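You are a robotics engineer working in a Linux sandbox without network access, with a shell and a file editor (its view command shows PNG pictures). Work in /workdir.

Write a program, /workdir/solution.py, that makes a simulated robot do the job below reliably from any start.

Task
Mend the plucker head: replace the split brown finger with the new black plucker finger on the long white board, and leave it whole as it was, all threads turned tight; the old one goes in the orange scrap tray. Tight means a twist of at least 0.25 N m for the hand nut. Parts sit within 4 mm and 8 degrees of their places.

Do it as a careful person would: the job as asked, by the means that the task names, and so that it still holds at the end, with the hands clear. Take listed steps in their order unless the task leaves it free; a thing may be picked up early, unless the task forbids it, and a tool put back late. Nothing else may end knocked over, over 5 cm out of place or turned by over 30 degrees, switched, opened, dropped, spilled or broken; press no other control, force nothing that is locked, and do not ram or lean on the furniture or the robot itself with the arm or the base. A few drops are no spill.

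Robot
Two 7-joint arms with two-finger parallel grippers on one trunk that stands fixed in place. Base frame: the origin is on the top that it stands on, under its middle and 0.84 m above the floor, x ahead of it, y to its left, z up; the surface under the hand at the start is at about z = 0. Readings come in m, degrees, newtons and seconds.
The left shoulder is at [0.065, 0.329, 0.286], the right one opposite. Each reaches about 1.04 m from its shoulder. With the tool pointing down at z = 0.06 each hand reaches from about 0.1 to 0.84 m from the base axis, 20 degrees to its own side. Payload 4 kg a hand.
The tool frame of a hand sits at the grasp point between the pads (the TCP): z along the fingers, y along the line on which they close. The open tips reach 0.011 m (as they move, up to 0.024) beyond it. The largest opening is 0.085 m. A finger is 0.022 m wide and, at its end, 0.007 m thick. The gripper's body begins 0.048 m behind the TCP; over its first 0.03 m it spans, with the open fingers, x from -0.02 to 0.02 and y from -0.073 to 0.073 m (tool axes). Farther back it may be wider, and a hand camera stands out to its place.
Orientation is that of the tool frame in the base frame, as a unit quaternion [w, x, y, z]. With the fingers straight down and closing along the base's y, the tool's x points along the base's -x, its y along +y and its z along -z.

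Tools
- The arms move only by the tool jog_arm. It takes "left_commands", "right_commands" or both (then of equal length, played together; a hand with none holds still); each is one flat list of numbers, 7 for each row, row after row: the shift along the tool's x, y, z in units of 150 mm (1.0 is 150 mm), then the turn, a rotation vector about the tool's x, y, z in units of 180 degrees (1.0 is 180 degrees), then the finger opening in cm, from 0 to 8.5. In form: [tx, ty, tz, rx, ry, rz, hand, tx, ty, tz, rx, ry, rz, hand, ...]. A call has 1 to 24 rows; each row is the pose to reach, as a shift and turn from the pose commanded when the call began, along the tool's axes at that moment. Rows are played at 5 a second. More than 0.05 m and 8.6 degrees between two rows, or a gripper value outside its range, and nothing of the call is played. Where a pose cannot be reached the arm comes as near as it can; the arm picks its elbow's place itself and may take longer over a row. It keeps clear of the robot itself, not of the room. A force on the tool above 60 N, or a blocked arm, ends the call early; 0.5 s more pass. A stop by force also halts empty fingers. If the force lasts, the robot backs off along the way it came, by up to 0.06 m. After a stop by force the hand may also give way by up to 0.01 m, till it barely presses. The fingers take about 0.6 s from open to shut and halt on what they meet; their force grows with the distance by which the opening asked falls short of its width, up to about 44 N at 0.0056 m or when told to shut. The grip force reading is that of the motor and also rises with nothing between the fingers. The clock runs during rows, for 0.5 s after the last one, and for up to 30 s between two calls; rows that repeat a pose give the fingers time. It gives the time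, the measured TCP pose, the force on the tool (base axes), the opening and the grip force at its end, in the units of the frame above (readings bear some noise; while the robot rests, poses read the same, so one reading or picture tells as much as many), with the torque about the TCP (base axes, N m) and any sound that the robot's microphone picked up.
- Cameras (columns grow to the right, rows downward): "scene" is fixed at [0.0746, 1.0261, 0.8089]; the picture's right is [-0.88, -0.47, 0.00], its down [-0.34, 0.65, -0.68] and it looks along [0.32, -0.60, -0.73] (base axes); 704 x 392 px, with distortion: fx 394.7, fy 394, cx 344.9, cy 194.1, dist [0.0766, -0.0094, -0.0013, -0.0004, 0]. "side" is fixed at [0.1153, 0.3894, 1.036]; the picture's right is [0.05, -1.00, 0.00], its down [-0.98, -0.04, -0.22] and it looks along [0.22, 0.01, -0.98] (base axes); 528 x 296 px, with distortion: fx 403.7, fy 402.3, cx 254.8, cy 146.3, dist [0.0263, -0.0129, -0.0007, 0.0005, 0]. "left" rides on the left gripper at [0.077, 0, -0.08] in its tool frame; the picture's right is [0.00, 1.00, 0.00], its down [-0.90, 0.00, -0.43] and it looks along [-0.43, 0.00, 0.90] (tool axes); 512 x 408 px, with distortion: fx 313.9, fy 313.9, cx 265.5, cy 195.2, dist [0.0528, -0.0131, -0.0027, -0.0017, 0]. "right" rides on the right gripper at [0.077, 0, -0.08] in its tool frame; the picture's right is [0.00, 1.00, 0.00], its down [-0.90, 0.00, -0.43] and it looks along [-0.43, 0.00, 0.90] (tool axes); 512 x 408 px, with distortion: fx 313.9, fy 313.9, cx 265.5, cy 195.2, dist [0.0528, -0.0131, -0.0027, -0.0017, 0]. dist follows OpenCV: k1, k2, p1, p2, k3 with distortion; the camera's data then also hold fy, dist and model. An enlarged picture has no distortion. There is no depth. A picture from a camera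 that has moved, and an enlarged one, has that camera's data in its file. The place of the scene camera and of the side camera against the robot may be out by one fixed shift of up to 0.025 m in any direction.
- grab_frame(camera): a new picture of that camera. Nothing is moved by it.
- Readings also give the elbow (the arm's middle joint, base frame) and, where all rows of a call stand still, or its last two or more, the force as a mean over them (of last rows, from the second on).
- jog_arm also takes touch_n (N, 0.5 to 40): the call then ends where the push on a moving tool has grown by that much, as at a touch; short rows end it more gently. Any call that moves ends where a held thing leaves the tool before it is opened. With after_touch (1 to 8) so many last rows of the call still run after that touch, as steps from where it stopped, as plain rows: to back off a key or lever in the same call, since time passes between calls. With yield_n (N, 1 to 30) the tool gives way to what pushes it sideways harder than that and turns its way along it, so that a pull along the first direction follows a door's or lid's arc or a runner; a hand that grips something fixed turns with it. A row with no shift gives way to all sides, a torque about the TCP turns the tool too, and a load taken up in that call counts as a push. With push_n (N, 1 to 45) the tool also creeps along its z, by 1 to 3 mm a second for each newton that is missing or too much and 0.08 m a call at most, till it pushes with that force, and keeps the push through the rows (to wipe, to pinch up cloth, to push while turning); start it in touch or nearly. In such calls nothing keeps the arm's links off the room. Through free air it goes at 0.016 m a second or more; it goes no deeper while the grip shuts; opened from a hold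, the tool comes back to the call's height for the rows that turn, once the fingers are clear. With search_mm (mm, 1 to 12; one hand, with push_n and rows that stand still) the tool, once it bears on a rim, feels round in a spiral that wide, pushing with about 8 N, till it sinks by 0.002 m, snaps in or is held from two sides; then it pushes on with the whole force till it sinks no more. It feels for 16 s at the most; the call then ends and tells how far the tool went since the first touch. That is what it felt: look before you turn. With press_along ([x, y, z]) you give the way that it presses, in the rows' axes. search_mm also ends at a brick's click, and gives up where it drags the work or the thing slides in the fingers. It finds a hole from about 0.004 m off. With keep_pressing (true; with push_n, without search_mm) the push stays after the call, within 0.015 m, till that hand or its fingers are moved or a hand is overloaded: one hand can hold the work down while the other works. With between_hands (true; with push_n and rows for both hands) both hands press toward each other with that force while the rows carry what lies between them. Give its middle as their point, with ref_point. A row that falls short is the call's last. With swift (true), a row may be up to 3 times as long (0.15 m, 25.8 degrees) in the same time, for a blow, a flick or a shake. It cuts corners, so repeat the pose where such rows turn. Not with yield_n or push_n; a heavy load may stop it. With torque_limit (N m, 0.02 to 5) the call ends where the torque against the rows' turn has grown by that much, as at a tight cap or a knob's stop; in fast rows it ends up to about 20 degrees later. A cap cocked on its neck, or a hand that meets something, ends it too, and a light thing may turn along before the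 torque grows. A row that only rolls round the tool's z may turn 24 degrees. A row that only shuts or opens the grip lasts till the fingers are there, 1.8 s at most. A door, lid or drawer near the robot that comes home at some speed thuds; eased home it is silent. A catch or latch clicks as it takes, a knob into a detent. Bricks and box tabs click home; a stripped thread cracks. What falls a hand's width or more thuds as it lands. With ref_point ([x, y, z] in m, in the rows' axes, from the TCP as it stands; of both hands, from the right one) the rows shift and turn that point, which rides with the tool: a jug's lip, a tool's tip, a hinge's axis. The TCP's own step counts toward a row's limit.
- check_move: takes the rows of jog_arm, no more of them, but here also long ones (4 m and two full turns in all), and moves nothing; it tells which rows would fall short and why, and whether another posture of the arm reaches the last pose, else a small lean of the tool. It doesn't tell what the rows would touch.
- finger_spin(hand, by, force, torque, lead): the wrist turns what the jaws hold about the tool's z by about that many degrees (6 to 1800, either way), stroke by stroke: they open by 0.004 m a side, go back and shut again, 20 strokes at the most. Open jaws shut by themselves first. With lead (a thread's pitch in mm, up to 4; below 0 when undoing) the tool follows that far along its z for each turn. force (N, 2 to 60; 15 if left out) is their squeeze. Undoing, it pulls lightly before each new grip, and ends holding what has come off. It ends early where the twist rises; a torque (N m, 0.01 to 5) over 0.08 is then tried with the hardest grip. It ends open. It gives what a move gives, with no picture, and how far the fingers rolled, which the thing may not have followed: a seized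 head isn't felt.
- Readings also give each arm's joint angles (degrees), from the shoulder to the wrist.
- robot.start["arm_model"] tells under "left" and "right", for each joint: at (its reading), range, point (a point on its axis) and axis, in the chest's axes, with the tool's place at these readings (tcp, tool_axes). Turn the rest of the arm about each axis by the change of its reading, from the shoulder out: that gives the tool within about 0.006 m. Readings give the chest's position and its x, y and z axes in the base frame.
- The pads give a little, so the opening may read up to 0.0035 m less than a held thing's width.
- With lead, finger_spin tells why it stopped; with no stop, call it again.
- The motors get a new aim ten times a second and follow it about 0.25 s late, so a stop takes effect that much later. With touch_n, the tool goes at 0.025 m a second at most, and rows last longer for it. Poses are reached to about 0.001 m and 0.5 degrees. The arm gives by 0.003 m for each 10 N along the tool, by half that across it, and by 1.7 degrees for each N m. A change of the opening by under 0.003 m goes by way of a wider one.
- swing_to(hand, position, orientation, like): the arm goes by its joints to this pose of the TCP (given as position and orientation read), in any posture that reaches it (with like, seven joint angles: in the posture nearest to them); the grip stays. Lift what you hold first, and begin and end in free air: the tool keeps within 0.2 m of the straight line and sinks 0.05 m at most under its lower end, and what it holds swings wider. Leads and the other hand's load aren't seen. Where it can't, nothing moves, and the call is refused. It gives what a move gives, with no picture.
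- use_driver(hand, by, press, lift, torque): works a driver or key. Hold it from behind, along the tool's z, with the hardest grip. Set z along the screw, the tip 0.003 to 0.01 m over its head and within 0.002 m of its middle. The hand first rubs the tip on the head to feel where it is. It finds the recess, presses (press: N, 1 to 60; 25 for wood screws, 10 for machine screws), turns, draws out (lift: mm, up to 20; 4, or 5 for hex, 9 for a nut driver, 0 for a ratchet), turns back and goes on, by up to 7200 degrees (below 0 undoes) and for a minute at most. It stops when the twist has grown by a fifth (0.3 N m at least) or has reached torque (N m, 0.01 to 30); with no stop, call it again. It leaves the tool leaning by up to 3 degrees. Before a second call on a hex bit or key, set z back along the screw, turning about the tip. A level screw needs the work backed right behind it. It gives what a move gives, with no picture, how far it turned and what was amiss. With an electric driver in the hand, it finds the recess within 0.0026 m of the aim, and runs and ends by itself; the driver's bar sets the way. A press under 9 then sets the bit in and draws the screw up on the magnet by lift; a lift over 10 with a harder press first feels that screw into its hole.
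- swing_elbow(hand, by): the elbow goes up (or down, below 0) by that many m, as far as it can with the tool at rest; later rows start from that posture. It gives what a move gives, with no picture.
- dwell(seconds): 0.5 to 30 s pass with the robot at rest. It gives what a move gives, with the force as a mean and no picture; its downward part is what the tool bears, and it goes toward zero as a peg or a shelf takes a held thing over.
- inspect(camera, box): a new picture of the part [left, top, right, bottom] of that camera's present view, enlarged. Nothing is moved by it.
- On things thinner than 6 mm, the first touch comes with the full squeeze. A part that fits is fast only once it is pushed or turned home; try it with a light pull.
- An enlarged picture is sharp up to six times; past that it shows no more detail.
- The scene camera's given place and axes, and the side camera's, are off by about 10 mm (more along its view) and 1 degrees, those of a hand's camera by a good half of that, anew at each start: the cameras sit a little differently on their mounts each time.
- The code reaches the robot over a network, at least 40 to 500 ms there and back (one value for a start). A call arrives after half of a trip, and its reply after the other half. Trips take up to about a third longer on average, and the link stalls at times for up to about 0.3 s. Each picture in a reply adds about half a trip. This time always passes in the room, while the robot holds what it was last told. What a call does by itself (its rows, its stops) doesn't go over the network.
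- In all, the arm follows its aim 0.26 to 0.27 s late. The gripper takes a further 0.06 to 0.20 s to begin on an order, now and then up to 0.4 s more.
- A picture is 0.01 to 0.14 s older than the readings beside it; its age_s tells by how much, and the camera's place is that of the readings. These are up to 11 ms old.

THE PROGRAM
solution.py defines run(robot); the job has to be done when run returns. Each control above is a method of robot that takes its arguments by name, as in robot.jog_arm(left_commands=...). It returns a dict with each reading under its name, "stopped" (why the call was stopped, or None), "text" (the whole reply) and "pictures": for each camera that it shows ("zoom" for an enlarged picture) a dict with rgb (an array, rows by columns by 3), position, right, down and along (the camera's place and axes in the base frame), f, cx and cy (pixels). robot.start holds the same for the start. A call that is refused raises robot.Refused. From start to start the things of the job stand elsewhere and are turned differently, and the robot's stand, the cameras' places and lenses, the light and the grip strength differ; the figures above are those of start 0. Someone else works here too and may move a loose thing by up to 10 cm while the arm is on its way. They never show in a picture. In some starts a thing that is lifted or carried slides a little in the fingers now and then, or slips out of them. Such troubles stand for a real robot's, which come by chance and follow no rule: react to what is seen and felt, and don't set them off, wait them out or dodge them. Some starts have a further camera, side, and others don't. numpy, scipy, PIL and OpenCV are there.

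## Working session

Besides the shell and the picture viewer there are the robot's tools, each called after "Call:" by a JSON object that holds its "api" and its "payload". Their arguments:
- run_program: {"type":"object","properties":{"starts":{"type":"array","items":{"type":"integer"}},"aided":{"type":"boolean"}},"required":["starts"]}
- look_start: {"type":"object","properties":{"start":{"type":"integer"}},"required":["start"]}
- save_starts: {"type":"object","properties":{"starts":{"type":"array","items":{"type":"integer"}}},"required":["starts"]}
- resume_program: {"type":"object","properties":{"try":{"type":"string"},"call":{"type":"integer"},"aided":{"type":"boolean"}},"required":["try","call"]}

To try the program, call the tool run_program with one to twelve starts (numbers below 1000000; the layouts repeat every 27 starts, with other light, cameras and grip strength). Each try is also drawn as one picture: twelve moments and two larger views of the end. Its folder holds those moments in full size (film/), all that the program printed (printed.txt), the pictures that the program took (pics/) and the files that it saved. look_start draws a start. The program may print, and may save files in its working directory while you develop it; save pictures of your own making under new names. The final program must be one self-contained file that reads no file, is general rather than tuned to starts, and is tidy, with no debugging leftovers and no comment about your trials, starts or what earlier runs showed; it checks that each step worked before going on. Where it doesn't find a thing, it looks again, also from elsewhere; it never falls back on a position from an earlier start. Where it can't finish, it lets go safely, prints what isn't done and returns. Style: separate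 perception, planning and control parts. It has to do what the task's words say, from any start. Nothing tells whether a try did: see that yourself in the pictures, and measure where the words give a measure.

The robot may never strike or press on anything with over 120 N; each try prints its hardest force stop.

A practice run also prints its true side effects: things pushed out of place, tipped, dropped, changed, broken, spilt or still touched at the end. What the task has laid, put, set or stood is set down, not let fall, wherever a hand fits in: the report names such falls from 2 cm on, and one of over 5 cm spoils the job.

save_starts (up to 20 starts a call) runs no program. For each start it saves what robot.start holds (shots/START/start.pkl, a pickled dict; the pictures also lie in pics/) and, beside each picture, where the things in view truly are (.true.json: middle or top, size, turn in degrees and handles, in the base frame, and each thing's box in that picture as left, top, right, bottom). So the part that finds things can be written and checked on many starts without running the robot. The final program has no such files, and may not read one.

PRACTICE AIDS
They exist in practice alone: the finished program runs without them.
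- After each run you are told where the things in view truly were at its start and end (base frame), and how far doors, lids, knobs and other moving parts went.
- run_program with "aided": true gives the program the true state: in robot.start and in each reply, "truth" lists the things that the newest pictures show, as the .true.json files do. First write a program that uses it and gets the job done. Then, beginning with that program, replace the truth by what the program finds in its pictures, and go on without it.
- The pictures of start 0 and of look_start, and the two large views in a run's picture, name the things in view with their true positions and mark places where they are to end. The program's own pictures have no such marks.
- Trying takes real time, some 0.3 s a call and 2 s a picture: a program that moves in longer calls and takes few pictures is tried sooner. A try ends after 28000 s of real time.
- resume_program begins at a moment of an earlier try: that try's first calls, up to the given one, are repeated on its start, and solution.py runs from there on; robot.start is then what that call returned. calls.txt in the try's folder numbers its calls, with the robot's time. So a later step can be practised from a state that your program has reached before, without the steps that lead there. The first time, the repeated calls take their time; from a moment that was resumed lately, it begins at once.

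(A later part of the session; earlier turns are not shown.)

Call:
{"api": "run_program", "payload": {"starts": [92,119,126,146,153,90,91,93,94,95,96,97], "aided": true}}

```text
start 92: the program ran to its end; ended at 1962 s after 720 calls; force stops 0; side effects: none; picture: runs/028_start92/film.png
truly, at the start (base frame, m): black plucker finger middle [0.396, 0.267, 0.064], turned -90.0 degrees; black plucker finger middle [0.433, 0.304, 0.064], turned -90.0 degrees; black plucker finger middle [0.433, 0.356, 0.064], turned -90.0 degrees; black plucker finger middle [0.396, 0.393, 0.064], turned -90.0 degrees; black plucker finger middle [0.344, 0.393, 0.064], turned -90.0 degrees; black plucker finger middle [0.537, 0.167, 0.01], turned -99.0 degrees; black plucker finger middle [0.307, 0.304, 0.064], turned -90.0 degrees; black plucker finger middle [0.344, 0.267, 0.064], turned -90.0 degrees; finger plate middle [0.37, 0.33, 0.069], turned -90.0 degrees; hand nut middle [0.37, 0.33, 0.1], turned -90.0 degrees; split brown finger middle [0.307, 0.356, 0.064], turned -90.0 degrees; plucker scrap top [0.34, 0.77, 0.018], turned -90.0 degrees; food box middle [0.58, 0.0, 0.52], turned -90.0 degrees; spray bottle trigger middle [0.613, 0.07, 0.225], turned to -0.0 degrees (shut 0.0, open 20.0); lid middle [0.58, 0.0, 0.549], turned -90.0 degrees; spice jar middle [0.58, 0.37, 0.54], turned -90.0 degrees
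truly, at the end (base frame, m): black plucker finger middle [0.396, 0.267, 0.063], turned -90.0 degrees; black plucker finger middle [0.433, 0.304, 0.063], turned -90.0 degrees; black plucker finger middle [0.433, 0.357, 0.063], turned -89.0 degrees; black plucker finger middle [0.396, 0.393, 0.063], turned -90.0 degrees; black plucker finger middle [0.343, 0.393, 0.063], turned -90.0 degrees; black plucker finger middle [0.307, 0.356, 0.063], turned 74.0 degrees; black plucker finger middle [0.307, 0.304, 0.063], turned -87.0 degrees; black plucker finger middle [0.344, 0.268, 0.063], turned -87.0 degrees; finger plate middle [0.37, 0.331, 0.069], turned -90.0 degrees; hand nut middle [0.37, 0.33, 0.1], turned 44.0 degrees; split brown finger middle [0.332, 0.758, 0.029], turned -6.0 degrees; plucker scrap top [0.341, 0.772, 0.018], turned -90.0 degrees; plucker hub middle [0.37, 0.33, 0.061], turned -90.0 degrees; long white board middle [0.33, 0.47, 0.014], turned -90.0 degrees; plucker head leaflet middle [0.603, 0.434, 0.133], turned -90.0 degrees; steel pan middle [0.32, -0.27, 0.05], turned -90.0 degrees
truly, parts that move: spray bottle trigger turns from 0 (shut) to 20 (open) degrees: -0 at the start, -0 to -0 on the way, -0 at the end
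Putting the new finger aside.
Setback: stopped (left hand): the arm was blocked; the commanded pose is now the measured one.
Putting the new finger aside.
Setback: the jaws did not close on the new finger as they should.
Putting the new finger aside.
Setback: the jaws did not close on the new finger as they should.
Putting the new finger aside.
Setback: the new finger slipped out of the jaws.
Putting the new finger aside.
Putting the new finger aside.
Putting the hand nut aside.
Putting the finger plate aside.
Putting the split finger in its place.
Putting the new finger in its place.
Putting the finger plate in its place.
Setback: the finger plate is not where it was.
Putting the finger plate in its place.
Putting the hand nut in its place.
The plucker head is mended.

start 119: the program ran to its end; ended at 1194 s after 424 calls; force stops 0; side effects: none; picture: runs/028_start119/film.png
truly, at the start (base frame, m): black plucker finger middle [0.396, 0.267, 0.064], turned -90.0 degrees; black plucker finger middle [0.433, 0.304, 0.064], turned -90.0 degrees; black plucker finger middle [0.433, 0.356, 0.064], turned -90.0 degrees; black plucker finger middle [0.396, 0.393, 0.064], turned -90.0 degrees; black plucker finger middle [0.344, 0.393, 0.064], turned -90.0 degrees; black plucker finger middle [0.537, 0.167, 0.01], turned -99.0 degrees; black plucker finger middle [0.307, 0.304, 0.064], turned -90.0 degrees; black plucker finger middle [0.344, 0.267, 0.064], turned -90.0 degrees; finger plate middle [0.37, 0.33, 0.069], turned -90.0 degrees; hand nut middle [0.37, 0.33, 0.1], turned -90.0 degrees; split brown finger middle [0.307, 0.356, 0.064], turned -90.0 degrees; plucker scrap top [0.34, 0.77, 0.018], turned -90.0 degrees; food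 box middle [0.58, 0.0, 0.52], turned -90.0 degrees; spray bottle trigger middle [0.613, 0.07, 0.225], turned to -0.0 degrees (shut 0.0, open 20.0); spice jar middle [0.58, 0.37, 0.54], turned -90.0 degrees; lid middle [0.58, 0.0, 0.549], turned -90.0 degrees
truly, at the end (base frame, m): black plucker finger middle [0.395, 0.267, 0.063], turned -90.0 degrees; black plucker finger middle [0.432, 0.303, 0.063], turned -91.0 degrees; black plucker finger middle [0.433, 0.355, 0.063], turned -89.0 degrees; black plucker finger middle [0.397, 0.393, 0.063], turned -90.0 degrees; black plucker finger middle [0.344, 0.393, 0.063], turned -90.0 degrees; black plucker finger middle [0.307, 0.356, 0.063], turned 79.0 degrees; black plucker finger middle [0.307, 0.304, 0.063], turned -90.0 degrees; black plucker finger middle [0.344, 0.267, 0.064], turned -90.0 degrees; finger plate middle [0.37, 0.33, 0.069], turned -92.0 degrees; hand nut middle [0.37, 0.33, 0.1], turned 45.0 degrees; split brown finger middle [0.332, 0.755, 0.029], turned -5.0 degrees; plucker scrap top [0.34, 0.771, 0.018], turned -90.0 degrees; plucker hub middle [0.37, 0.33, 0.061], turned -90.0 degrees; long white board middle [0.33, 0.47, 0.014], turned -90.0 degrees; plucker head leaflet middle [0.603, 0.434, 0.133], turned -90.0 degrees; steel pan middle [0.32, -0.27, 0.05], turned -90.0 degrees
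truly, parts that move: spray bottle trigger turns from 0 (shut) to 20 (open) degrees: -0 at the start, -0 to -0 on the way, -0 at the end
Putting the new finger aside.
Setback: stopped (left hand): the arm was blocked; the commanded pose is now the measured one.
Putting the new finger aside.
Putting the new finger aside.
Setback: the new finger slipped out of the jaws.
Putting the hand nut aside.
Putting the finger plate aside.
Putting the split finger in its place.
Putting the new finger in its place.
Putting the finger plate in its place.
Putting the hand nut in its place.
The plucker head is mended.

start 126: the program ran to its end; ended at 1320 s after 508 calls; force stops 0; side effects: none; picture: runs/028_start126/film.png
truly, at the start (base frame, m): black plucker finger middle [0.396, 0.267, 0.064], turned -90.0 degrees; black plucker finger middle [0.433, 0.304, 0.064], turned -90.0 degrees; black plucker finger middle [0.433, 0.356, 0.064], turned -90.0 degrees; black plucker finger middle [0.396, 0.393, 0.064], turned -90.0 degrees; black plucker finger middle [0.344, 0.393, 0.064], turned -90.0 degrees; black plucker finger middle [0.538, 0.183, 0.011], turned -159.0 degrees; black plucker finger middle [0.307, 0.304, 0.064], turned -90.0 degrees; black plucker finger middle [0.344, 0.267, 0.064], turned -90.0 degrees; finger plate middle [0.37, 0.33, 0.069], turned -90.0 degrees; hand nut middle [0.37, 0.33, 0.1], turned -90.0 degrees; split brown finger middle [0.307, 0.356, 0.064], turned -90.0 degrees; plucker scrap top [0.34, 0.77, 0.018], turned -90.0 degrees; measuring jug middle [0.51, -0.07, 0.073], turned -90.0 degrees; spray bottle middle [0.65, 0.07, 0.135], turned 0.0 degrees; tomato middle [0.36, -0.19, 0.03], turned 40.0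 degrees; tomato middle [0.27, -0.18, 0.029], turned 0.0 degrees
truly, at the end (base frame, m): black plucker finger middle [0.396, 0.267, 0.063], turned -90.0 degrees; black plucker finger middle [0.433, 0.304, 0.063], turned -90.0 degrees; black plucker finger middle [0.433, 0.356, 0.063], turned -90.0 degrees; black plucker finger middle [0.396, 0.393, 0.063], turned -90.0 degrees; black plucker finger middle [0.344, 0.393, 0.063], turned -90.0 degrees; black plucker finger middle [0.308, 0.356, 0.063], turned -108.0 degrees; black plucker finger middle [0.307, 0.304, 0.063], turned -90.0 degrees; black plucker finger middle [0.344, 0.267, 0.063], turned -90.0 degrees; finger plate middle [0.37, 0.331, 0.069], turned -91.0 degrees; hand nut middle [0.37, 0.33, 0.1], turned 49.0 degrees; split brown finger middle [0.338, 0.756, 0.029], turned -4.0 degrees; plucker scrap top [0.34, 0.771, 0.018], turned -90.0 degrees; plucker hub middle [0.37, 0.33, 0.061], turned -90.0 degrees; long white board middle [0.33, 0.47, 0.014], turned -90.0 degrees; steel pan middle [0.32, -0.27, 0.05], turned -90.0 degrees; tomato middle [0.27, -0.27, 0.029], turned 80.0 degrees
Putting the new finger aside.
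Setback: the hand met something on its way down to the new finger.
Putting the new finger aside.
Setback: there is no way to set the new finger down.
Putting the new finger aside.
Setback: the new finger slipped out of the jaws.
Putting the new finger aside.
Setback: the jaws did not close on the new finger as they should.
Putting the new finger aside.
Putting the new finger aside.
Putting the hand nut aside.
Putting the finger plate aside.
Putting the split finger in its place.
Putting the new finger in its place.
Putting the finger plate in its place.
Putting the hand nut in its place.
The plucker head is mended.

start 146: the program ran to its end; ended at 1362 s after 559 calls; force stops 0; side effects: none; picture: runs/028_start146/film.png
truly, at the start (base frame, m): black plucker finger middle [0.396, 0.267, 0.064], turned -90.0 degrees; black plucker finger middle [0.433, 0.304, 0.064], turned -90.0 degrees; black plucker finger middle [0.433, 0.356, 0.064], turned -90.0 degrees; black plucker finger middle [0.396, 0.393, 0.064], turned -90.0 degrees; black plucker finger middle [0.344, 0.393, 0.064], turned -90.0 degrees; black plucker finger middle [0.537, 0.167, 0.01], turned -99.0 degrees; black plucker finger middle [0.307, 0.304, 0.064], turned -90.0 degrees; black plucker finger middle [0.344, 0.267, 0.064], turned -90.0 degrees; finger plate middle [0.37, 0.33, 0.069], turned -90.0 degrees; hand nut middle [0.37, 0.33, 0.1], turned -90.0 degrees; split brown finger middle [0.307, 0.356, 0.064], turned -90.0 degrees; plucker scrap top [0.34, 0.77, 0.018], turned -90.0 degrees; measuring jug middle [0.51, -0.07, 0.073], turned -90.0 degrees; spice jar middle [0.58, 0.37, 0.54], turned -90.0 degrees; plucker hub middle [0.37, 0.33, 0.061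], turned -90.0 degrees; spray bottle middle [0.65, 0.07, 0.135], turned 0.0 degrees
truly, at the end (base frame, m): black plucker finger middle [0.396, 0.267, 0.063], turned -90.0 degrees; black plucker finger middle [0.433, 0.304, 0.063], turned -90.0 degrees; black plucker finger middle [0.433, 0.356, 0.063], turned -90.0 degrees; black plucker finger middle [0.396, 0.393, 0.063], turned -90.0 degrees; black plucker finger middle [0.344, 0.393, 0.063], turned -90.0 degrees; black plucker finger middle [0.308, 0.355, 0.063], turned -65.0 degrees; black plucker finger middle [0.307, 0.304, 0.063], turned -90.0 degrees; black plucker finger middle [0.344, 0.267, 0.063], turned -90.0 degrees; finger plate middle [0.37, 0.33, 0.069], turned -90.0 degrees; hand nut middle [0.37, 0.33, 0.1], turned 33.0 degrees; split brown finger middle [0.335, 0.768, 0.029], turned -90.0 degrees; plucker scrap top [0.341, 0.77, 0.018], turned -90.0 degrees; plucker hub middle [0.37, 0.33, 0.061], turned -90.0 degrees; long white board middle [0.33, 0.47, 0.014], turned -90.0 degrees; steel pan middle [0.32, -0.27, 0.05], turned -90.0 degrees; tomato middle [0.27, -0.27, 0.029], turned 80.0 degrees
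Putting the new finger aside.
Setback: stopped (left hand): the arm was blocked; the commanded pose is now the measured one.
Putting the new finger aside.
Setback: the new finger is not where it was.
Putting the new finger aside.
Setback: the new finger slipped out of the jaws.
Setback: the arm fell short.
Putting the new finger aside.
Setback: the new finger slipped out of the jaws.
Putting the new finger aside.
Putting the hand nut aside.
Putting the finger plate aside.
Putting the split finger in its place.
Putting the new finger in its place.
Putting the finger plate in its place.
Putting the hand nut in its place.
The plucker head is mended.

start 153: the program ran to its end; ended at 1415 s after 525 calls; force stops 0; side effects: none; picture: runs/028_start153/film.png
truly, at the start (base frame, m): black plucker finger middle [0.396, 0.267, 0.064], turned -90.0 degrees; black plucker finger middle [0.433, 0.304, 0.064], turned -90.0 degrees; black plucker finger middle [0.433, 0.356, 0.064], turned -90.0 degrees; black plucker finger middle [0.396, 0.393, 0.064], turned -90.0 degrees; black plucker finger middle [0.344, 0.393, 0.064], turned -90.0 degrees; black plucker finger middle [0.538, 0.183, 0.011], turned -159.0 degrees; black plucker finger middle [0.307, 0.304, 0.064], turned -90.0 degrees; black plucker finger middle [0.344, 0.267, 0.064], turned -90.0 degrees; finger plate middle [0.37, 0.33, 0.069], turned -90.0 degrees; hand nut middle [0.37, 0.33, 0.1], turned -90.0 degrees; split brown finger middle [0.307, 0.356, 0.064], turned -90.0 degrees; plucker scrap top [0.34, 0.77, 0.018], turned -90.0 degrees; measuring jug middle [0.51, -0.07, 0.073], turned -90.0 degrees; tomato middle [0.36, -0.19, 0.03], turned 40.0 degrees; spray bottle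 middle [0.65, 0.07, 0.135], turned 0.0 degrees; plucker hub middle [0.37, 0.33, 0.061], turned -90.0 degrees
truly, at the end (base frame, m): black plucker finger middle [0.396, 0.267, 0.063], turned -90.0 degrees; black plucker finger middle [0.433, 0.304, 0.063], turned -90.0 degrees; black plucker finger middle [0.433, 0.356, 0.063], turned -90.0 degrees; black plucker finger middle [0.396, 0.393, 0.063], turned -90.0 degrees; black plucker finger middle [0.344, 0.393, 0.063], turned -90.0 degrees; black plucker finger middle [0.308, 0.356, 0.063], turned -164.0 degrees; black plucker finger middle [0.307, 0.304, 0.063], turned -90.0 degrees; black plucker finger middle [0.344, 0.267, 0.063], turned -90.0 degrees; finger plate middle [0.369, 0.33, 0.069], turned -90.0 degrees; hand nut middle [0.37, 0.33, 0.1], turned 84.0 degrees; split brown finger middle [0.328, 0.768, 0.029], turned -90.0 degrees; plucker scrap top [0.341, 0.77, 0.018], turned -90.0 degrees; plucker hub middle [0.37, 0.33, 0.061], turned -90.0 degrees; long white board middle [0.33, 0.47, 0.014], turned -90.0 degrees; steel pan middle [0.32, -0.27, 0.05], turned -90.0 degrees; tomato middle [0.27, -0.27, 0.029], turned 80.0 degrees
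Putting the new finger aside.
Setback: stopped (left hand): the arm was blocked; the commanded pose is now the measured one.
Putting the new finger aside.
Setback: the new finger slipped out of the jaws.
Putting the new finger aside.
Putting the hand nut aside.
Putting the finger plate aside.
Putting the split finger in its place.
Putting the new finger in its place.
Putting the finger plate in its place.
Putting the hand nut in its place.
Setback: the hand met something on its way down to the hand nut.
Putting the hand nut in its place.
Setback: the hand met something on its way down to the hand nut.
Putting the hand nut in its place.
Setback: the hand met something on its way down to the hand nut.
Putting the hand nut in its place.
The plucker head is mended.

start 90: the program ran to its end; ended at 926 s after 341 calls; force stops 0; side effects: none; picture: runs/028_start90/film.png
truly, at the start (base frame, m): black plucker finger middle [0.396, 0.267, 0.064], turned -90.0 degrees; black plucker finger middle [0.433, 0.304, 0.064], turned -90.0 degrees; black plucker finger middle [0.433, 0.356, 0.064], turned -90.0 degrees; black plucker finger middle [0.396, 0.393, 0.064], turned -90.0 degrees; black plucker finger middle [0.344, 0.393, 0.064], turned -90.0 degrees; black plucker finger middle [0.286, 0.132, 0.049], turned -159.0 degrees; black plucker finger middle [0.307, 0.304, 0.064], turned -90.0 degrees; black plucker finger middle [0.344, 0.267, 0.064], turned -90.0 degrees; finger plate middle [0.37, 0.33, 0.069], turned -90.0 degrees; hand nut middle [0.37, 0.33, 0.1], turned -90.0 degrees; split brown finger middle [0.307, 0.356, 0.064], turned -90.0 degrees; plucker scrap top [0.34, 0.77, 0.018], turned -90.0 degrees; spray bottle trigger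 middle [0.613, 0.07, 0.225], turned to -0.0 degrees (shut 0.0, open 20.0); spice jar middle [0.58, 0.37, 0.54], turned -90.0 degrees; measuring jug middle [0.51, -0.07, 0.073], turned -90.0 degrees; long white board middle [0.33, 0.47, 0.014], turned -90.0 degrees
truly, at the end (base frame, m): black plucker finger middle [0.396, 0.267, 0.063], turned -90.0 degrees; black plucker finger middle [0.433, 0.304, 0.064], turned -90.0 degrees; black plucker finger middle [0.433, 0.356, 0.063], turned -90.0 degrees; black plucker finger middle [0.396, 0.393, 0.063], turned -90.0 degrees; black plucker finger middle [0.344, 0.393, 0.063], turned -90.0 degrees; black plucker finger middle [0.307, 0.355, 0.063], turned -124.0 degrees; black plucker finger middle [0.307, 0.304, 0.063], turned -90.0 degrees; black plucker finger middle [0.344, 0.267, 0.064], turned -90.0 degrees; finger plate middle [0.37, 0.331, 0.069], turned -90.0 degrees; hand nut middle [0.37, 0.33, 0.1], turned 29.0 degrees; split brown finger middle [0.326, 0.764, 0.029], turned -90.0 degrees; plucker scrap top [0.34, 0.77, 0.018], turned -90.0 degrees; plucker hub middle [0.37, 0.33, 0.061], turned -90.0 degrees; long white board middle [0.33, 0.47, 0.014], turned -90.0 degrees; plucker head leaflet middle [0.602, 0.415, 0.133], turned -89.0 degrees; steel pan middle [0.32, -0.27, 0.05], turned -90.0 degrees
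truly, parts that move: spray bottle trigger turns from 0 (shut) to 20 (open) degrees: -0 at the start, -0 to -0 on the way, -0 at the end
Putting the hand nut aside.
Putting the finger plate aside.
Putting the split finger in its place.
Putting the new finger in its place.
Putting the finger plate in its place.
Putting the hand nut in its place.
Putting the hand nut in its place.
The plucker head is mended.

start 91: the program ran to its end; ended at 823 s after 291 calls; force stops 0; side effects: none; picture: runs/028_start91/film.png
truly, at the start (base frame, m): black plucker finger middle [0.396, 0.267, 0.064], turned -90.0 degrees; black plucker finger middle [0.433, 0.304, 0.064], turned -90.0 degrees; black plucker finger middle [0.433, 0.356, 0.064], turned -90.0 degrees; black plucker finger middle [0.396, 0.393, 0.064], turned -90.0 degrees; black plucker finger middle [0.344, 0.393, 0.064], turned -90.0 degrees; black plucker finger middle [0.432, 0.136, 0.049], turned -125.0 degrees; black plucker finger middle [0.307, 0.304, 0.064], turned -90.0 degrees; black plucker finger middle [0.344, 0.267, 0.064], turned -90.0 degrees; finger plate middle [0.37, 0.33, 0.069], turned -90.0 degrees; hand nut middle [0.37, 0.33, 0.1], turned -90.0 degrees; split brown finger middle [0.307, 0.356, 0.064], turned -90.0 degrees; plucker scrap top [0.34, 0.77, 0.018], turned -90.0 degrees; food box middle [0.58, 0.0, 0.52], turned -90.0 degrees; lid middle [0.58, 0.0, 0.549], turned -90.0 degrees; spray bottle trigger middle [0.613, 0.07, 0.225], turned to -0.0 degrees (shut 0.0, open 20.0); spice jar middle [0.58, 0.37, 0.54], turned -90.0 degrees
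truly, at the end (base frame, m): black plucker finger middle [0.396, 0.267, 0.063], turned -90.0 degrees; black plucker finger middle [0.433, 0.304, 0.064], turned -90.0 degrees; black plucker finger middle [0.433, 0.356, 0.063], turned -90.0 degrees; black plucker finger middle [0.396, 0.393, 0.063], turned -90.0 degrees; black plucker finger middle [0.344, 0.393, 0.063], turned -90.0 degrees; black plucker finger middle [0.308, 0.356, 0.063], turned 62.0 degrees; black plucker finger middle [0.307, 0.304, 0.063], turned -90.0 degrees; black plucker finger middle [0.344, 0.267, 0.064], turned -90.0 degrees; finger plate middle [0.369, 0.33, 0.069], turned -90.0 degrees; hand nut middle [0.37, 0.33, 0.1], turned 54.0 degrees; split brown finger middle [0.336, 0.754, 0.029], turned -3.0 degrees; plucker scrap top [0.34, 0.771, 0.018], turned -90.0 degrees; plucker hub middle [0.37, 0.33, 0.061], turned -90.0 degrees; long white board middle [0.33, 0.47, 0.014], turned -90.0 degrees; plucker head leaflet middle [0.6, 0.398, 0.133], turned -88.0 degrees; steel pan middle [0.32, -0.27, 0.05], turned -90.0 degrees
truly, parts that move: spray bottle trigger turns from 0 (shut) to 20 (open) degrees: -0 at the start, -0 to -0 on the way, -0 at the end
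Putting the hand nut aside.
Putting the finger plate aside.
Putting the split finger in its place.
Putting the new finger in its place.
Putting the finger plate in its place.
Putting the hand nut in its place.
The plucker head is mended.

start 93: the program ran to its end; ended at 850 s after 313 calls; force stops 0; side effects: none; picture: runs/028_start93/film.png
truly, at the start (base frame, m): black plucker finger middle [0.396, 0.267, 0.064], turned -90.0 degrees; black plucker finger middle [0.433, 0.304, 0.064], turned -90.0 degrees; black plucker finger middle [0.433, 0.356, 0.064], turned -90.0 degrees; black plucker finger middle [0.396, 0.393, 0.064], turned -90.0 degrees; black plucker finger middle [0.344, 0.393, 0.064], turned -90.0 degrees; black plucker finger middle [0.451, 0.172, 0.049], turned -131.0 degrees; black plucker finger middle [0.307, 0.304, 0.064], turned -90.0 degrees; black plucker finger middle [0.344, 0.267, 0.064], turned -90.0 degrees; finger plate middle [0.37, 0.33, 0.069], turned -90.0 degrees; hand nut middle [0.37, 0.33, 0.1], turned -90.0 degrees; split brown finger middle [0.307, 0.356, 0.064], turned -90.0 degrees; plucker scrap top [0.34, 0.77, 0.018], turned -90.0 degrees; measuring jug middle [0.51, -0.07, 0.073], turned -90.0 degrees; spice jar middle [0.58, 0.37, 0.54], turned -90.0 degrees; spice jar middle [0.58, 0.27, 0.54], turned -90.0 degrees; lid middle [0.66, -0.1, 0.228], turned -90.0 degrees
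truly, at the end (base frame, m): black plucker finger middle [0.396, 0.267, 0.063], turned -90.0 degrees; black plucker finger middle [0.433, 0.304, 0.063], turned -90.0 degrees; black plucker finger middle [0.433, 0.356, 0.063], turned -90.0 degrees; black plucker finger middle [0.396, 0.393, 0.063], turned -90.0 degrees; black plucker finger middle [0.344, 0.393, 0.063], turned -90.0 degrees; black plucker finger middle [0.307, 0.356, 0.063], turned 82.0 degrees; black plucker finger middle [0.307, 0.304, 0.063], turned -90.0 degrees; black plucker finger middle [0.344, 0.267, 0.063], turned -90.0 degrees; finger plate middle [0.37, 0.33, 0.069], turned -90.0 degrees; hand nut middle [0.37, 0.33, 0.1], turned 53.0 degrees; split brown finger middle [0.328, 0.756, 0.029], turned -1.0 degrees; plucker scrap top [0.34, 0.771, 0.018], turned -90.0 degrees; plucker hub middle [0.37, 0.33, 0.061], turned -90.0 degrees; long white board middle [0.33, 0.47, 0.014], turned -90.0 degrees; steel pan middle [0.32, -0.27, 0.05], turned -90.0 degrees; tomato middle [0.27, -0.27, 0.029], turned 80.0 degrees
Putting the hand nut aside.
Putting the finger plate aside.
Putting the split finger in its place.
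Putting the new finger in its place.
Putting the finger plate in its place.
Putting the hand nut in its place.
The plucker head is mended.

start 94: the program ran to its end; ended at 1015 s after 303 calls; force stops 0; side effects: none; picture: runs/028_start94/film.png
truly, at the start (base frame, m): black plucker finger middle [0.396, 0.267, 0.064], turned -90.0 degrees; black plucker finger middle [0.433, 0.304, 0.064], turned -90.0 degrees; black plucker finger middle [0.433, 0.356, 0.064], turned -90.0 degrees; black plucker finger middle [0.396, 0.393, 0.064], turned -90.0 degrees; black plucker finger middle [0.344, 0.393, 0.064], turned -90.0 degrees; black plucker finger middle [0.299, 0.165, 0.049], turned 98.0 degrees; black plucker finger middle [0.307, 0.304, 0.064], turned -90.0 degrees; black plucker finger middle [0.344, 0.267, 0.064], turned -90.0 degrees; finger plate middle [0.37, 0.33, 0.069], turned -90.0 degrees; hand nut middle [0.37, 0.33, 0.1], turned -90.0 degrees; split brown finger middle [0.307, 0.356, 0.064], turned -90.0 degrees; plucker scrap top [0.34, 0.77, 0.018], turned -90.0 degrees; spray bottle trigger middle [0.613, 0.07, 0.225], turned to -0.0 degrees (shut 0.0, open 20.0); spice jar middle [0.58, 0.37, 0.54], turned -90.0 degrees; food box middle [0.58, 0.0, 0.52], turned -90.0 degrees; measuring jug middle [0.51, -0.07, 0.073], turned -90.0 degrees
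truly, at the end (base frame, m): black plucker finger middle [0.396, 0.267, 0.063], turned -90.0 degrees; black plucker finger middle [0.433, 0.304, 0.063], turned -90.0 degrees; black plucker finger middle [0.433, 0.356, 0.063], turned -90.0 degrees; black plucker finger middle [0.396, 0.393, 0.063], turned -90.0 degrees; black plucker finger middle [0.344, 0.393, 0.063], turned -90.0 degrees; black plucker finger middle [0.307, 0.356, 0.063], turned 141.0 degrees; black plucker finger middle [0.307, 0.304, 0.063], turned -90.0 degrees; black plucker finger middle [0.344, 0.267, 0.063], turned -90.0 degrees; finger plate middle [0.371, 0.33, 0.069], turned -90.0 degrees; hand nut middle [0.37, 0.33, 0.1], turned 79.0 degrees; split brown finger middle [0.336, 0.758, 0.029], turned -3.0 degrees; plucker scrap top [0.34, 0.771, 0.018], turned -90.0 degrees; plucker hub middle [0.37, 0.33, 0.061], turned -90.0 degrees; long white board middle [0.33, 0.47, 0.014], turned -90.0 degrees; steel pan middle [0.32, -0.27, 0.05], turned -90.0 degrees; tomato middle [0.27, -0.27, 0.029], turned 80.0 degrees
truly, parts that move: spray bottle trigger turns from 0 (shut) to 20 (open) degrees: -0 at the start, -0 to -0 on the way, -0 at the end
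Putting the hand nut aside.
Putting the finger plate aside.
Putting the split finger in its place.
Putting the new finger in its place.
Putting the finger plate in its place.
Putting the hand nut in its place.
The plucker head is mended.

start 95: the program ran to its end; ended at 919 s after 296 calls; force stops 0; side effects: none; picture: runs/028_start95/film.png
truly, at the start (base frame, m): black plucker finger middle [0.396, 0.267, 0.064], turned -90.0 degrees; black plucker finger middle [0.433, 0.304, 0.064], turned -90.0 degrees; black plucker finger middle [0.433, 0.356, 0.064], turned -90.0 degrees; black plucker finger middle [0.396, 0.393, 0.064], turned -90.0 degrees; black plucker finger middle [0.344, 0.393, 0.064], turned -90.0 degrees; black plucker finger middle [0.451, 0.205, 0.049], turned -117.0 degrees; black plucker finger middle [0.307, 0.304, 0.064], turned -90.0 degrees; black plucker finger middle [0.344, 0.267, 0.064], turned -90.0 degrees; finger plate middle [0.37, 0.33, 0.069], turned -90.0 degrees; hand nut middle [0.37, 0.33, 0.1], turned -90.0 degrees; split brown finger middle [0.307, 0.356, 0.064], turned -90.0 degrees; plucker scrap top [0.34, 0.77, 0.018], turned -90.0 degrees; spray bottle trigger middle [0.613, 0.07, 0.225], turned to -0.0 degrees (shut 0.0, open 20.0); measuring jug middle [0.51, -0.07, 0.073], turned -90.0 degrees; long white board middle [0.33, 0.47, 0.014], turned -90.0 degrees; plucker hub middle [0.37, 0.33, 0.061], turned -90.0 degrees
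truly, at the end (base frame, m): black plucker finger middle [0.396, 0.267, 0.063], turned -90.0 degrees; black plucker finger middle [0.433, 0.304, 0.063], turned -90.0 degrees; black plucker finger middle [0.433, 0.356, 0.063], turned -90.0 degrees; black plucker finger middle [0.396, 0.393, 0.063], turned -90.0 degrees; black plucker finger middle [0.344, 0.393, 0.063], turned -90.0 degrees; black plucker finger middle [0.307, 0.357, 0.063], turned 100.0 degrees; black plucker finger middle [0.307, 0.304, 0.063], turned -90.0 degrees; black plucker finger middle [0.344, 0.267, 0.063], turned -90.0 degrees; finger plate middle [0.371, 0.33, 0.069], turned -90.0 degrees; hand nut middle [0.37, 0.33, 0.1], turned 50.0 degrees; split brown finger middle [0.33, 0.769, 0.029], turned -89.0 degrees; plucker scrap top [0.34, 0.77, 0.018], turned -90.0 degrees; plucker hub middle [0.37, 0.33, 0.061], turned -90.0 degrees; long white board middle [0.33, 0.47, 0.014], turned -90.0 degrees; steel pan middle [0.32, -0.27, 0.05], turned -90.0 degrees; tomato middle [0.27, -0.27, 0.029], turned 80.0 degrees
truly, parts that move: spray bottle trigger turns from 0 (shut) to 20 (open) degrees: -0 at the start, -0 to -0 on the way, -0 at the end
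Putting the hand nut aside.
Putting the finger plate aside.
Putting the split finger in its place.
Putting the new finger in its place.
Putting the finger plate in its place.
Putting the hand nut in its place.
The plucker head is mended.

start 96: the program ran to its end; ended at 830 s after 295 calls; force stops 0; side effects: none; picture: runs/028_start96/film.png
truly, at the start (base frame, m): black plucker finger middle [0.396, 0.267, 0.064], turned -90.0 degrees; black plucker finger middle [0.433, 0.304, 0.064], turned -90.0 degrees; black plucker finger middle [0.433, 0.356, 0.064], turned -90.0 degrees; black plucker finger middle [0.396, 0.393, 0.064], turned -90.0 degrees; black plucker finger middle [0.344, 0.393, 0.064], turned -90.0 degrees; black plucker finger middle [0.228, 0.343, 0.049], turned -11.0 degrees; black plucker finger middle [0.307, 0.304, 0.064], turned -90.0 degrees; black plucker finger middle [0.344, 0.267, 0.064], turned -90.0 degrees; finger plate middle [0.37, 0.33, 0.069], turned -90.0 degrees; hand nut middle [0.37, 0.33, 0.1], turned -90.0 degrees; split brown finger middle [0.307, 0.356, 0.064], turned -90.0 degrees; plucker scrap top [0.34, 0.77, 0.018], turned -90.0 degrees; spray bottle trigger middle [0.613, 0.07, 0.225], turned to -0.0 degrees (shut 0.0, open 20.0); spice jar middle [0.58, 0.37, 0.54], turned -90.0 degrees; food box middle [0.58, 0.0, 0.52], turned -90.0 degrees; spice jar middle [0.58, 0.27, 0.54], turned -90.0 degrees
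truly, at the end (base frame, m): black plucker finger middle [0.396, 0.267, 0.063], turned -90.0 degrees; black plucker finger middle [0.433, 0.304, 0.063], turned -90.0 degrees; black plucker finger middle [0.433, 0.356, 0.063], turned -90.0 degrees; black plucker finger middle [0.396, 0.393, 0.063], turned -90.0 degrees; black plucker finger middle [0.344, 0.393, 0.063], turned -90.0 degrees; black plucker finger middle [0.307, 0.357, 0.063], turned 42.0 degrees; black plucker finger middle [0.307, 0.304, 0.063], turned -90.0 degrees; black plucker finger middle [0.344, 0.267, 0.063], turned -90.0 degrees; finger plate middle [0.371, 0.331, 0.069], turned -90.0 degrees; hand nut middle [0.37, 0.33, 0.1], turned 55.0 degrees; split brown finger middle [0.338, 0.754, 0.029], turned -2.0 degrees; plucker scrap top [0.34, 0.77, 0.018], turned -90.0 degrees; plucker hub middle [0.37, 0.33, 0.061], turned -90.0 degrees; long white board middle [0.33, 0.47, 0.014], turned -90.0 degrees; steel pan middle [0.32, -0.27, 0.05], turned -90.0 degrees; tomato middle [0.27, -0.27, 0.029], turned 80.0 degrees
truly, parts that move: spray bottle trigger turns from 0 (shut) to 20 (open) degrees: -0 at the start, -0 to -0 on the way, -0 at the end
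Putting the hand nut aside.
Putting the finger plate aside.
Putting the split finger in its place.
Putting the new finger in its place.
Putting the finger plate in its place.
Putting the hand nut in its place.
The plucker head is mended.

start 97: the program ran to its end; ended at 892 s after 346 calls; force stops 0; side effects: none; picture: runs/028_start97/film.png
truly, at the start (base frame, m): black plucker finger middle [0.396, 0.267, 0.064], turned -90.0 degrees; black plucker finger middle [0.433, 0.304, 0.064], turned -90.0 degrees; black plucker finger middle [0.433, 0.356, 0.064], turned -90.0 degrees; black plucker finger middle [0.396, 0.393, 0.064], turned -90.0 degrees; black plucker finger middle [0.344, 0.393, 0.064], turned -90.0 degrees; black plucker finger middle [0.425, 0.19, 0.049], turned 164.0 degrees; black plucker finger middle [0.307, 0.304, 0.064], turned -90.0 degrees; black plucker finger middle [0.344, 0.267, 0.064], turned -90.0 degrees; finger plate middle [0.37, 0.33, 0.069], turned -90.0 degrees; hand nut middle [0.37, 0.33, 0.1], turned -90.0 degrees; split brown finger middle [0.307, 0.356, 0.064], turned -90.0 degrees; plucker scrap top [0.34, 0.77, 0.018], turned -90.0 degrees; spray bottle trigger middle [0.613, 0.07, 0.225], turned to -0.0 degrees (shut 0.0, open 20.0); spice jar middle [0.58, 0.37, 0.54], turned -90.0 degrees; spice jar middle [0.58, 0.27, 0.54], turned -90.0 degrees; measuring jug middle [0.51, -0.07, 0.073], turned -90.0 degrees
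truly, at the end (base frame, m): black plucker finger middle [0.396, 0.267, 0.063], turned -90.0 degrees; black plucker finger middle [0.433, 0.304, 0.063], turned -90.0 degrees; black plucker finger middle [0.433, 0.356, 0.063], turned -90.0 degrees; black plucker finger middle [0.396, 0.393, 0.063], turned -90.0 degrees; black plucker finger middle [0.344, 0.393, 0.063], turned -90.0 degrees; black plucker finger middle [0.308, 0.356, 0.063], turned -35.0 degrees; black plucker finger middle [0.307, 0.304, 0.063], turned -90.0 degrees; black plucker finger middle [0.344, 0.267, 0.063], turned -90.0 degrees; finger plate middle [0.37, 0.329, 0.069], turned -90.0 degrees; hand nut middle [0.37, 0.33, 0.1], turned 53.0 degrees; split brown finger middle [0.33, 0.768, 0.029], turned -90.0 degrees; plucker scrap top [0.342, 0.771, 0.018], turned -90.0 degrees; plucker hub middle [0.37, 0.33, 0.061], turned -90.0 degrees; long white board middle [0.33, 0.47, 0.014], turned -90.0 degrees; plucker head leaflet middle [0.603, 0.386, 0.133], turned -89.0 degrees; steel pan middle [0.32, -0.27, 0.05], turned -90.0 degrees
truly, parts that move: spray bottle trigger turns from 0 (shut) to 20 (open) degrees: -0 at the start, -0 to -0 on the way, -0 at the end
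Putting the hand nut aside.
Putting the finger plate aside.
Putting the split finger in its place.
Putting the new finger in its place.
Putting the finger plate in its place.
Setback: the finger plate slipped out of the jaws.
Putting the finger plate in its place.
Putting the hand nut in its place.
The plucker head is mended.
```

```bash
cd /workdir; ls; wc -l src/*.py; ls tmp/fk | wc -l; for s in $(seq 41 80); do echo -n "$s: "; tail -n 2 tmp/fk/$s.txt | tr '\n' ' ' | cut -c1-200; echo; done
```

```text
__pycache__
build.sh
dev.py
ex.py
fake.py
kin.py
lib0.py
lib1.py
mont.py
old
ov.py
pics
runs
shots
show.py
solution.py
src
start0
sub.py
suffix.py
summ.py
tile.py
tmp
widths.py
  337 src/a_base.py
  393 src/b_view.py
  325 src/c_plan.py
  164 src/d_arm.py
  412 src/e_job.py
 1631 total
80
41: The plucker head is mended. RESULT 41 20 {'ok': True, 't': 1132, 'calls': 396, 'pics': 183, 'warn': []} 89 

42: The plucker head is mended. RESULT 42 1 {'ok': True, 't': 856, 'calls': 259, 'pics': 117, 'warn': []} 51 

43: The plucker head is mended. RESULT 43 17 {'ok': True, 't': 979, 'calls': 316, 'pics': 143, 'warn': []} 95 

44: The plucker head is mended. RESULT 44 22 {'ok': True, 't': 958, 'calls': 312, 'pics': 146, 'warn': []} 131 

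45: Not done: the new finger is not fitted; the plate is not on; the nut is not tight. RESULT 45 11 {'ok': False, 't': 814, 'calls': 336, 'pics': 157, 'warn': []} 180 

46: The plucker head is mended. RESULT 46 17 {'ok': True, 't': 1093, 'calls': 373, 'pics': 170, 'warn': []} 155 

47: The plucker head is mended. RESULT 47 1 {'ok': True, 't': 1058, 'calls': 359, 'pics': 163, 'warn': []} 117 

48: The plucker head is mended. RESULT 48 1 {'ok': True, 't': 942, 'calls': 307, 'pics': 140, 'warn': []} 85 

49: The plucker head is mended. RESULT 49 0 {'ok': True, 't': 1172, 'calls': 412, 'pics': 188, 'warn': []} 122 

50: The plucker head is mended. RESULT 50 25 {'ok': True, 't': 848, 'calls': 257, 'pics': 120, 'warn': []} 85 

51: Not done: the split finger is not in the tray; the new finger is not fitted; the nut is not tight. RESULT 51 9 {'ok': False, 't': 381, 'calls': 99, 'pics': 53, 'warn': []} 39 

52: Not done: the split finger is not in the tray; the new finger is not fitted. RESULT 52 18 {'ok': False, 't': 208, 'calls': 98, 'pics': 57, 'warn': []} 108 

53: The plucker head is mended. RESULT 53 25 {'ok': True, 't': 754, 'calls': 205, 'pics': 92, 'warn': []} 49 

54: The plucker head is mended. RESULT 54 7 {'ok': True, 't': 897, 'calls': 279, 'pics': 127, 'warn': []} 85 

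55: The plucker head is mended. RESULT 55 18 {'ok': False, 't': 972, 'calls': 316, 'pics': 144, 'warn': []} 86 

56: The plucker head is mended. RESULT 56 9 {'ok': True, 't': 950, 'calls': 309, 'pics': 140, 'warn': []} 95 

57: The plucker head is mended. RESULT 57 0 {'ok': True, 't': 902, 'calls': 281, 'pics': 129, 'warn': []} 107 

58: The plucker head is mended. RESULT 58 17 {'ok': True, 't': 941, 'calls': 303, 'pics': 142, 'warn': []} 81 

59: The plucker head is mended. RESULT 59 25 {'ok': False, 't': 875, 'calls': 272, 'pics': 125, 'warn': []} 72 

60: Not done: the split finger is not in the tray; the new finger is not fitted; the plate is not on; the nut is not tight. RESULT 60 3 {'ok': False, 't': 459, 'calls': 139, 'pics': 76, 'warn': []} 87 

61: The plucker head is mended. RESULT 61 14 {'ok': True, 't': 1180, 'calls': 424, 'pics': 196, 'warn': []} 122 

62: The plucker head is mended. RESULT 62 14 {'ok': True, 't': 949, 'calls': 304, 'pics': 138, 'warn': []} 81 

63: The plucker head is mended. RESULT 63 14 {'ok': True, 't': 861, 'calls': 260, 'pics': 115, 'warn': []} 61 

64: The plucker head is mended. RESULT 64 17 {'ok': True, 't': 851, 'calls': 254, 'pics': 115, 'warn': []} 63 

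65: Not done: the nut is not tight. RESULT 65 3 {'ok': False, 't': 2523, 'calls': 1035, 'pics': 487, 'warn': []} 309 

66: The plucker head is mended. RESULT 66 18 {'ok': True, 't': 1020, 'calls': 339, 'pics': 156, 'warn': []} 119 

67: The plucker head is mended. RESULT 67 25 {'ok': True, 't': 796, 'calls': 228, 'pics': 104, 'warn': []} 47 

68: The plucker head is mended. RESULT 68 17 {'ok': True, 't': 766, 'calls': 210, 'pics': 91, 'warn': []} 45 

69: The plucker head is mended. RESULT 69 0 {'ok': True, 't': 898, 'calls': 279, 'pics': 129, 'warn': []} 64 

70: The plucker head is mended. RESULT 70 20 {'ok': True, 't': 918, 'calls': 285, 'pics': 128, 'warn': []} 77 

71: The plucker head is mended. RESULT 71 18 {'ok': True, 't': 1011, 'calls': 333, 'pics': 151, 'warn': []} 102 

72: Not done: the split finger is not in the tray; the new finger is not fitted. RESULT 72 18 {'ok': False, 't': 213, 'calls': 99, 'pics': 55, 'warn': []} 122 

73: The plucker head is mended. RESULT 73 26 {'ok': True, 't': 991, 'calls': 332, 'pics': 154, 'warn': []} 94 

74: Not done: the split finger is not in the tray; the new finger is not fitted; the plate is not on; the nut is not tight. RESULT 74 3 {'ok': False, 't': 502, 'calls': 166, 'pics': 86, 'warn': []} 177 

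75: The plucker head is mended. RESULT 75 20 {'ok': True, 't': 714, 'calls': 185, 'pics': 78, 'warn': []} 34 

76: The plucker head is mended. RESULT 76 19 {'ok': True, 't': 951, 'calls': 305, 'pics': 135, 'warn': []} 104 

77: The plucker head is mended. RESULT 77 0 {'ok': True, 't': 851, 'calls': 254, 'pics': 116, 'warn': []} 74 

78: The plucker head is mended. RESULT 78 22 {'ok': True, 't': 793, 'calls': 227, 'pics': 107, 'warn': []} 50 

79: The plucker head is mended. RESULT 79 1 {'ok': True, 't': 857, 'calls': 245, 'pics': 108, 'warn': []} 71 

80: The plucker head is mended. RESULT 80 11 {'ok': True, 't': 954, 'calls': 309, 'pics': 143, 'warn': []} 73 
```

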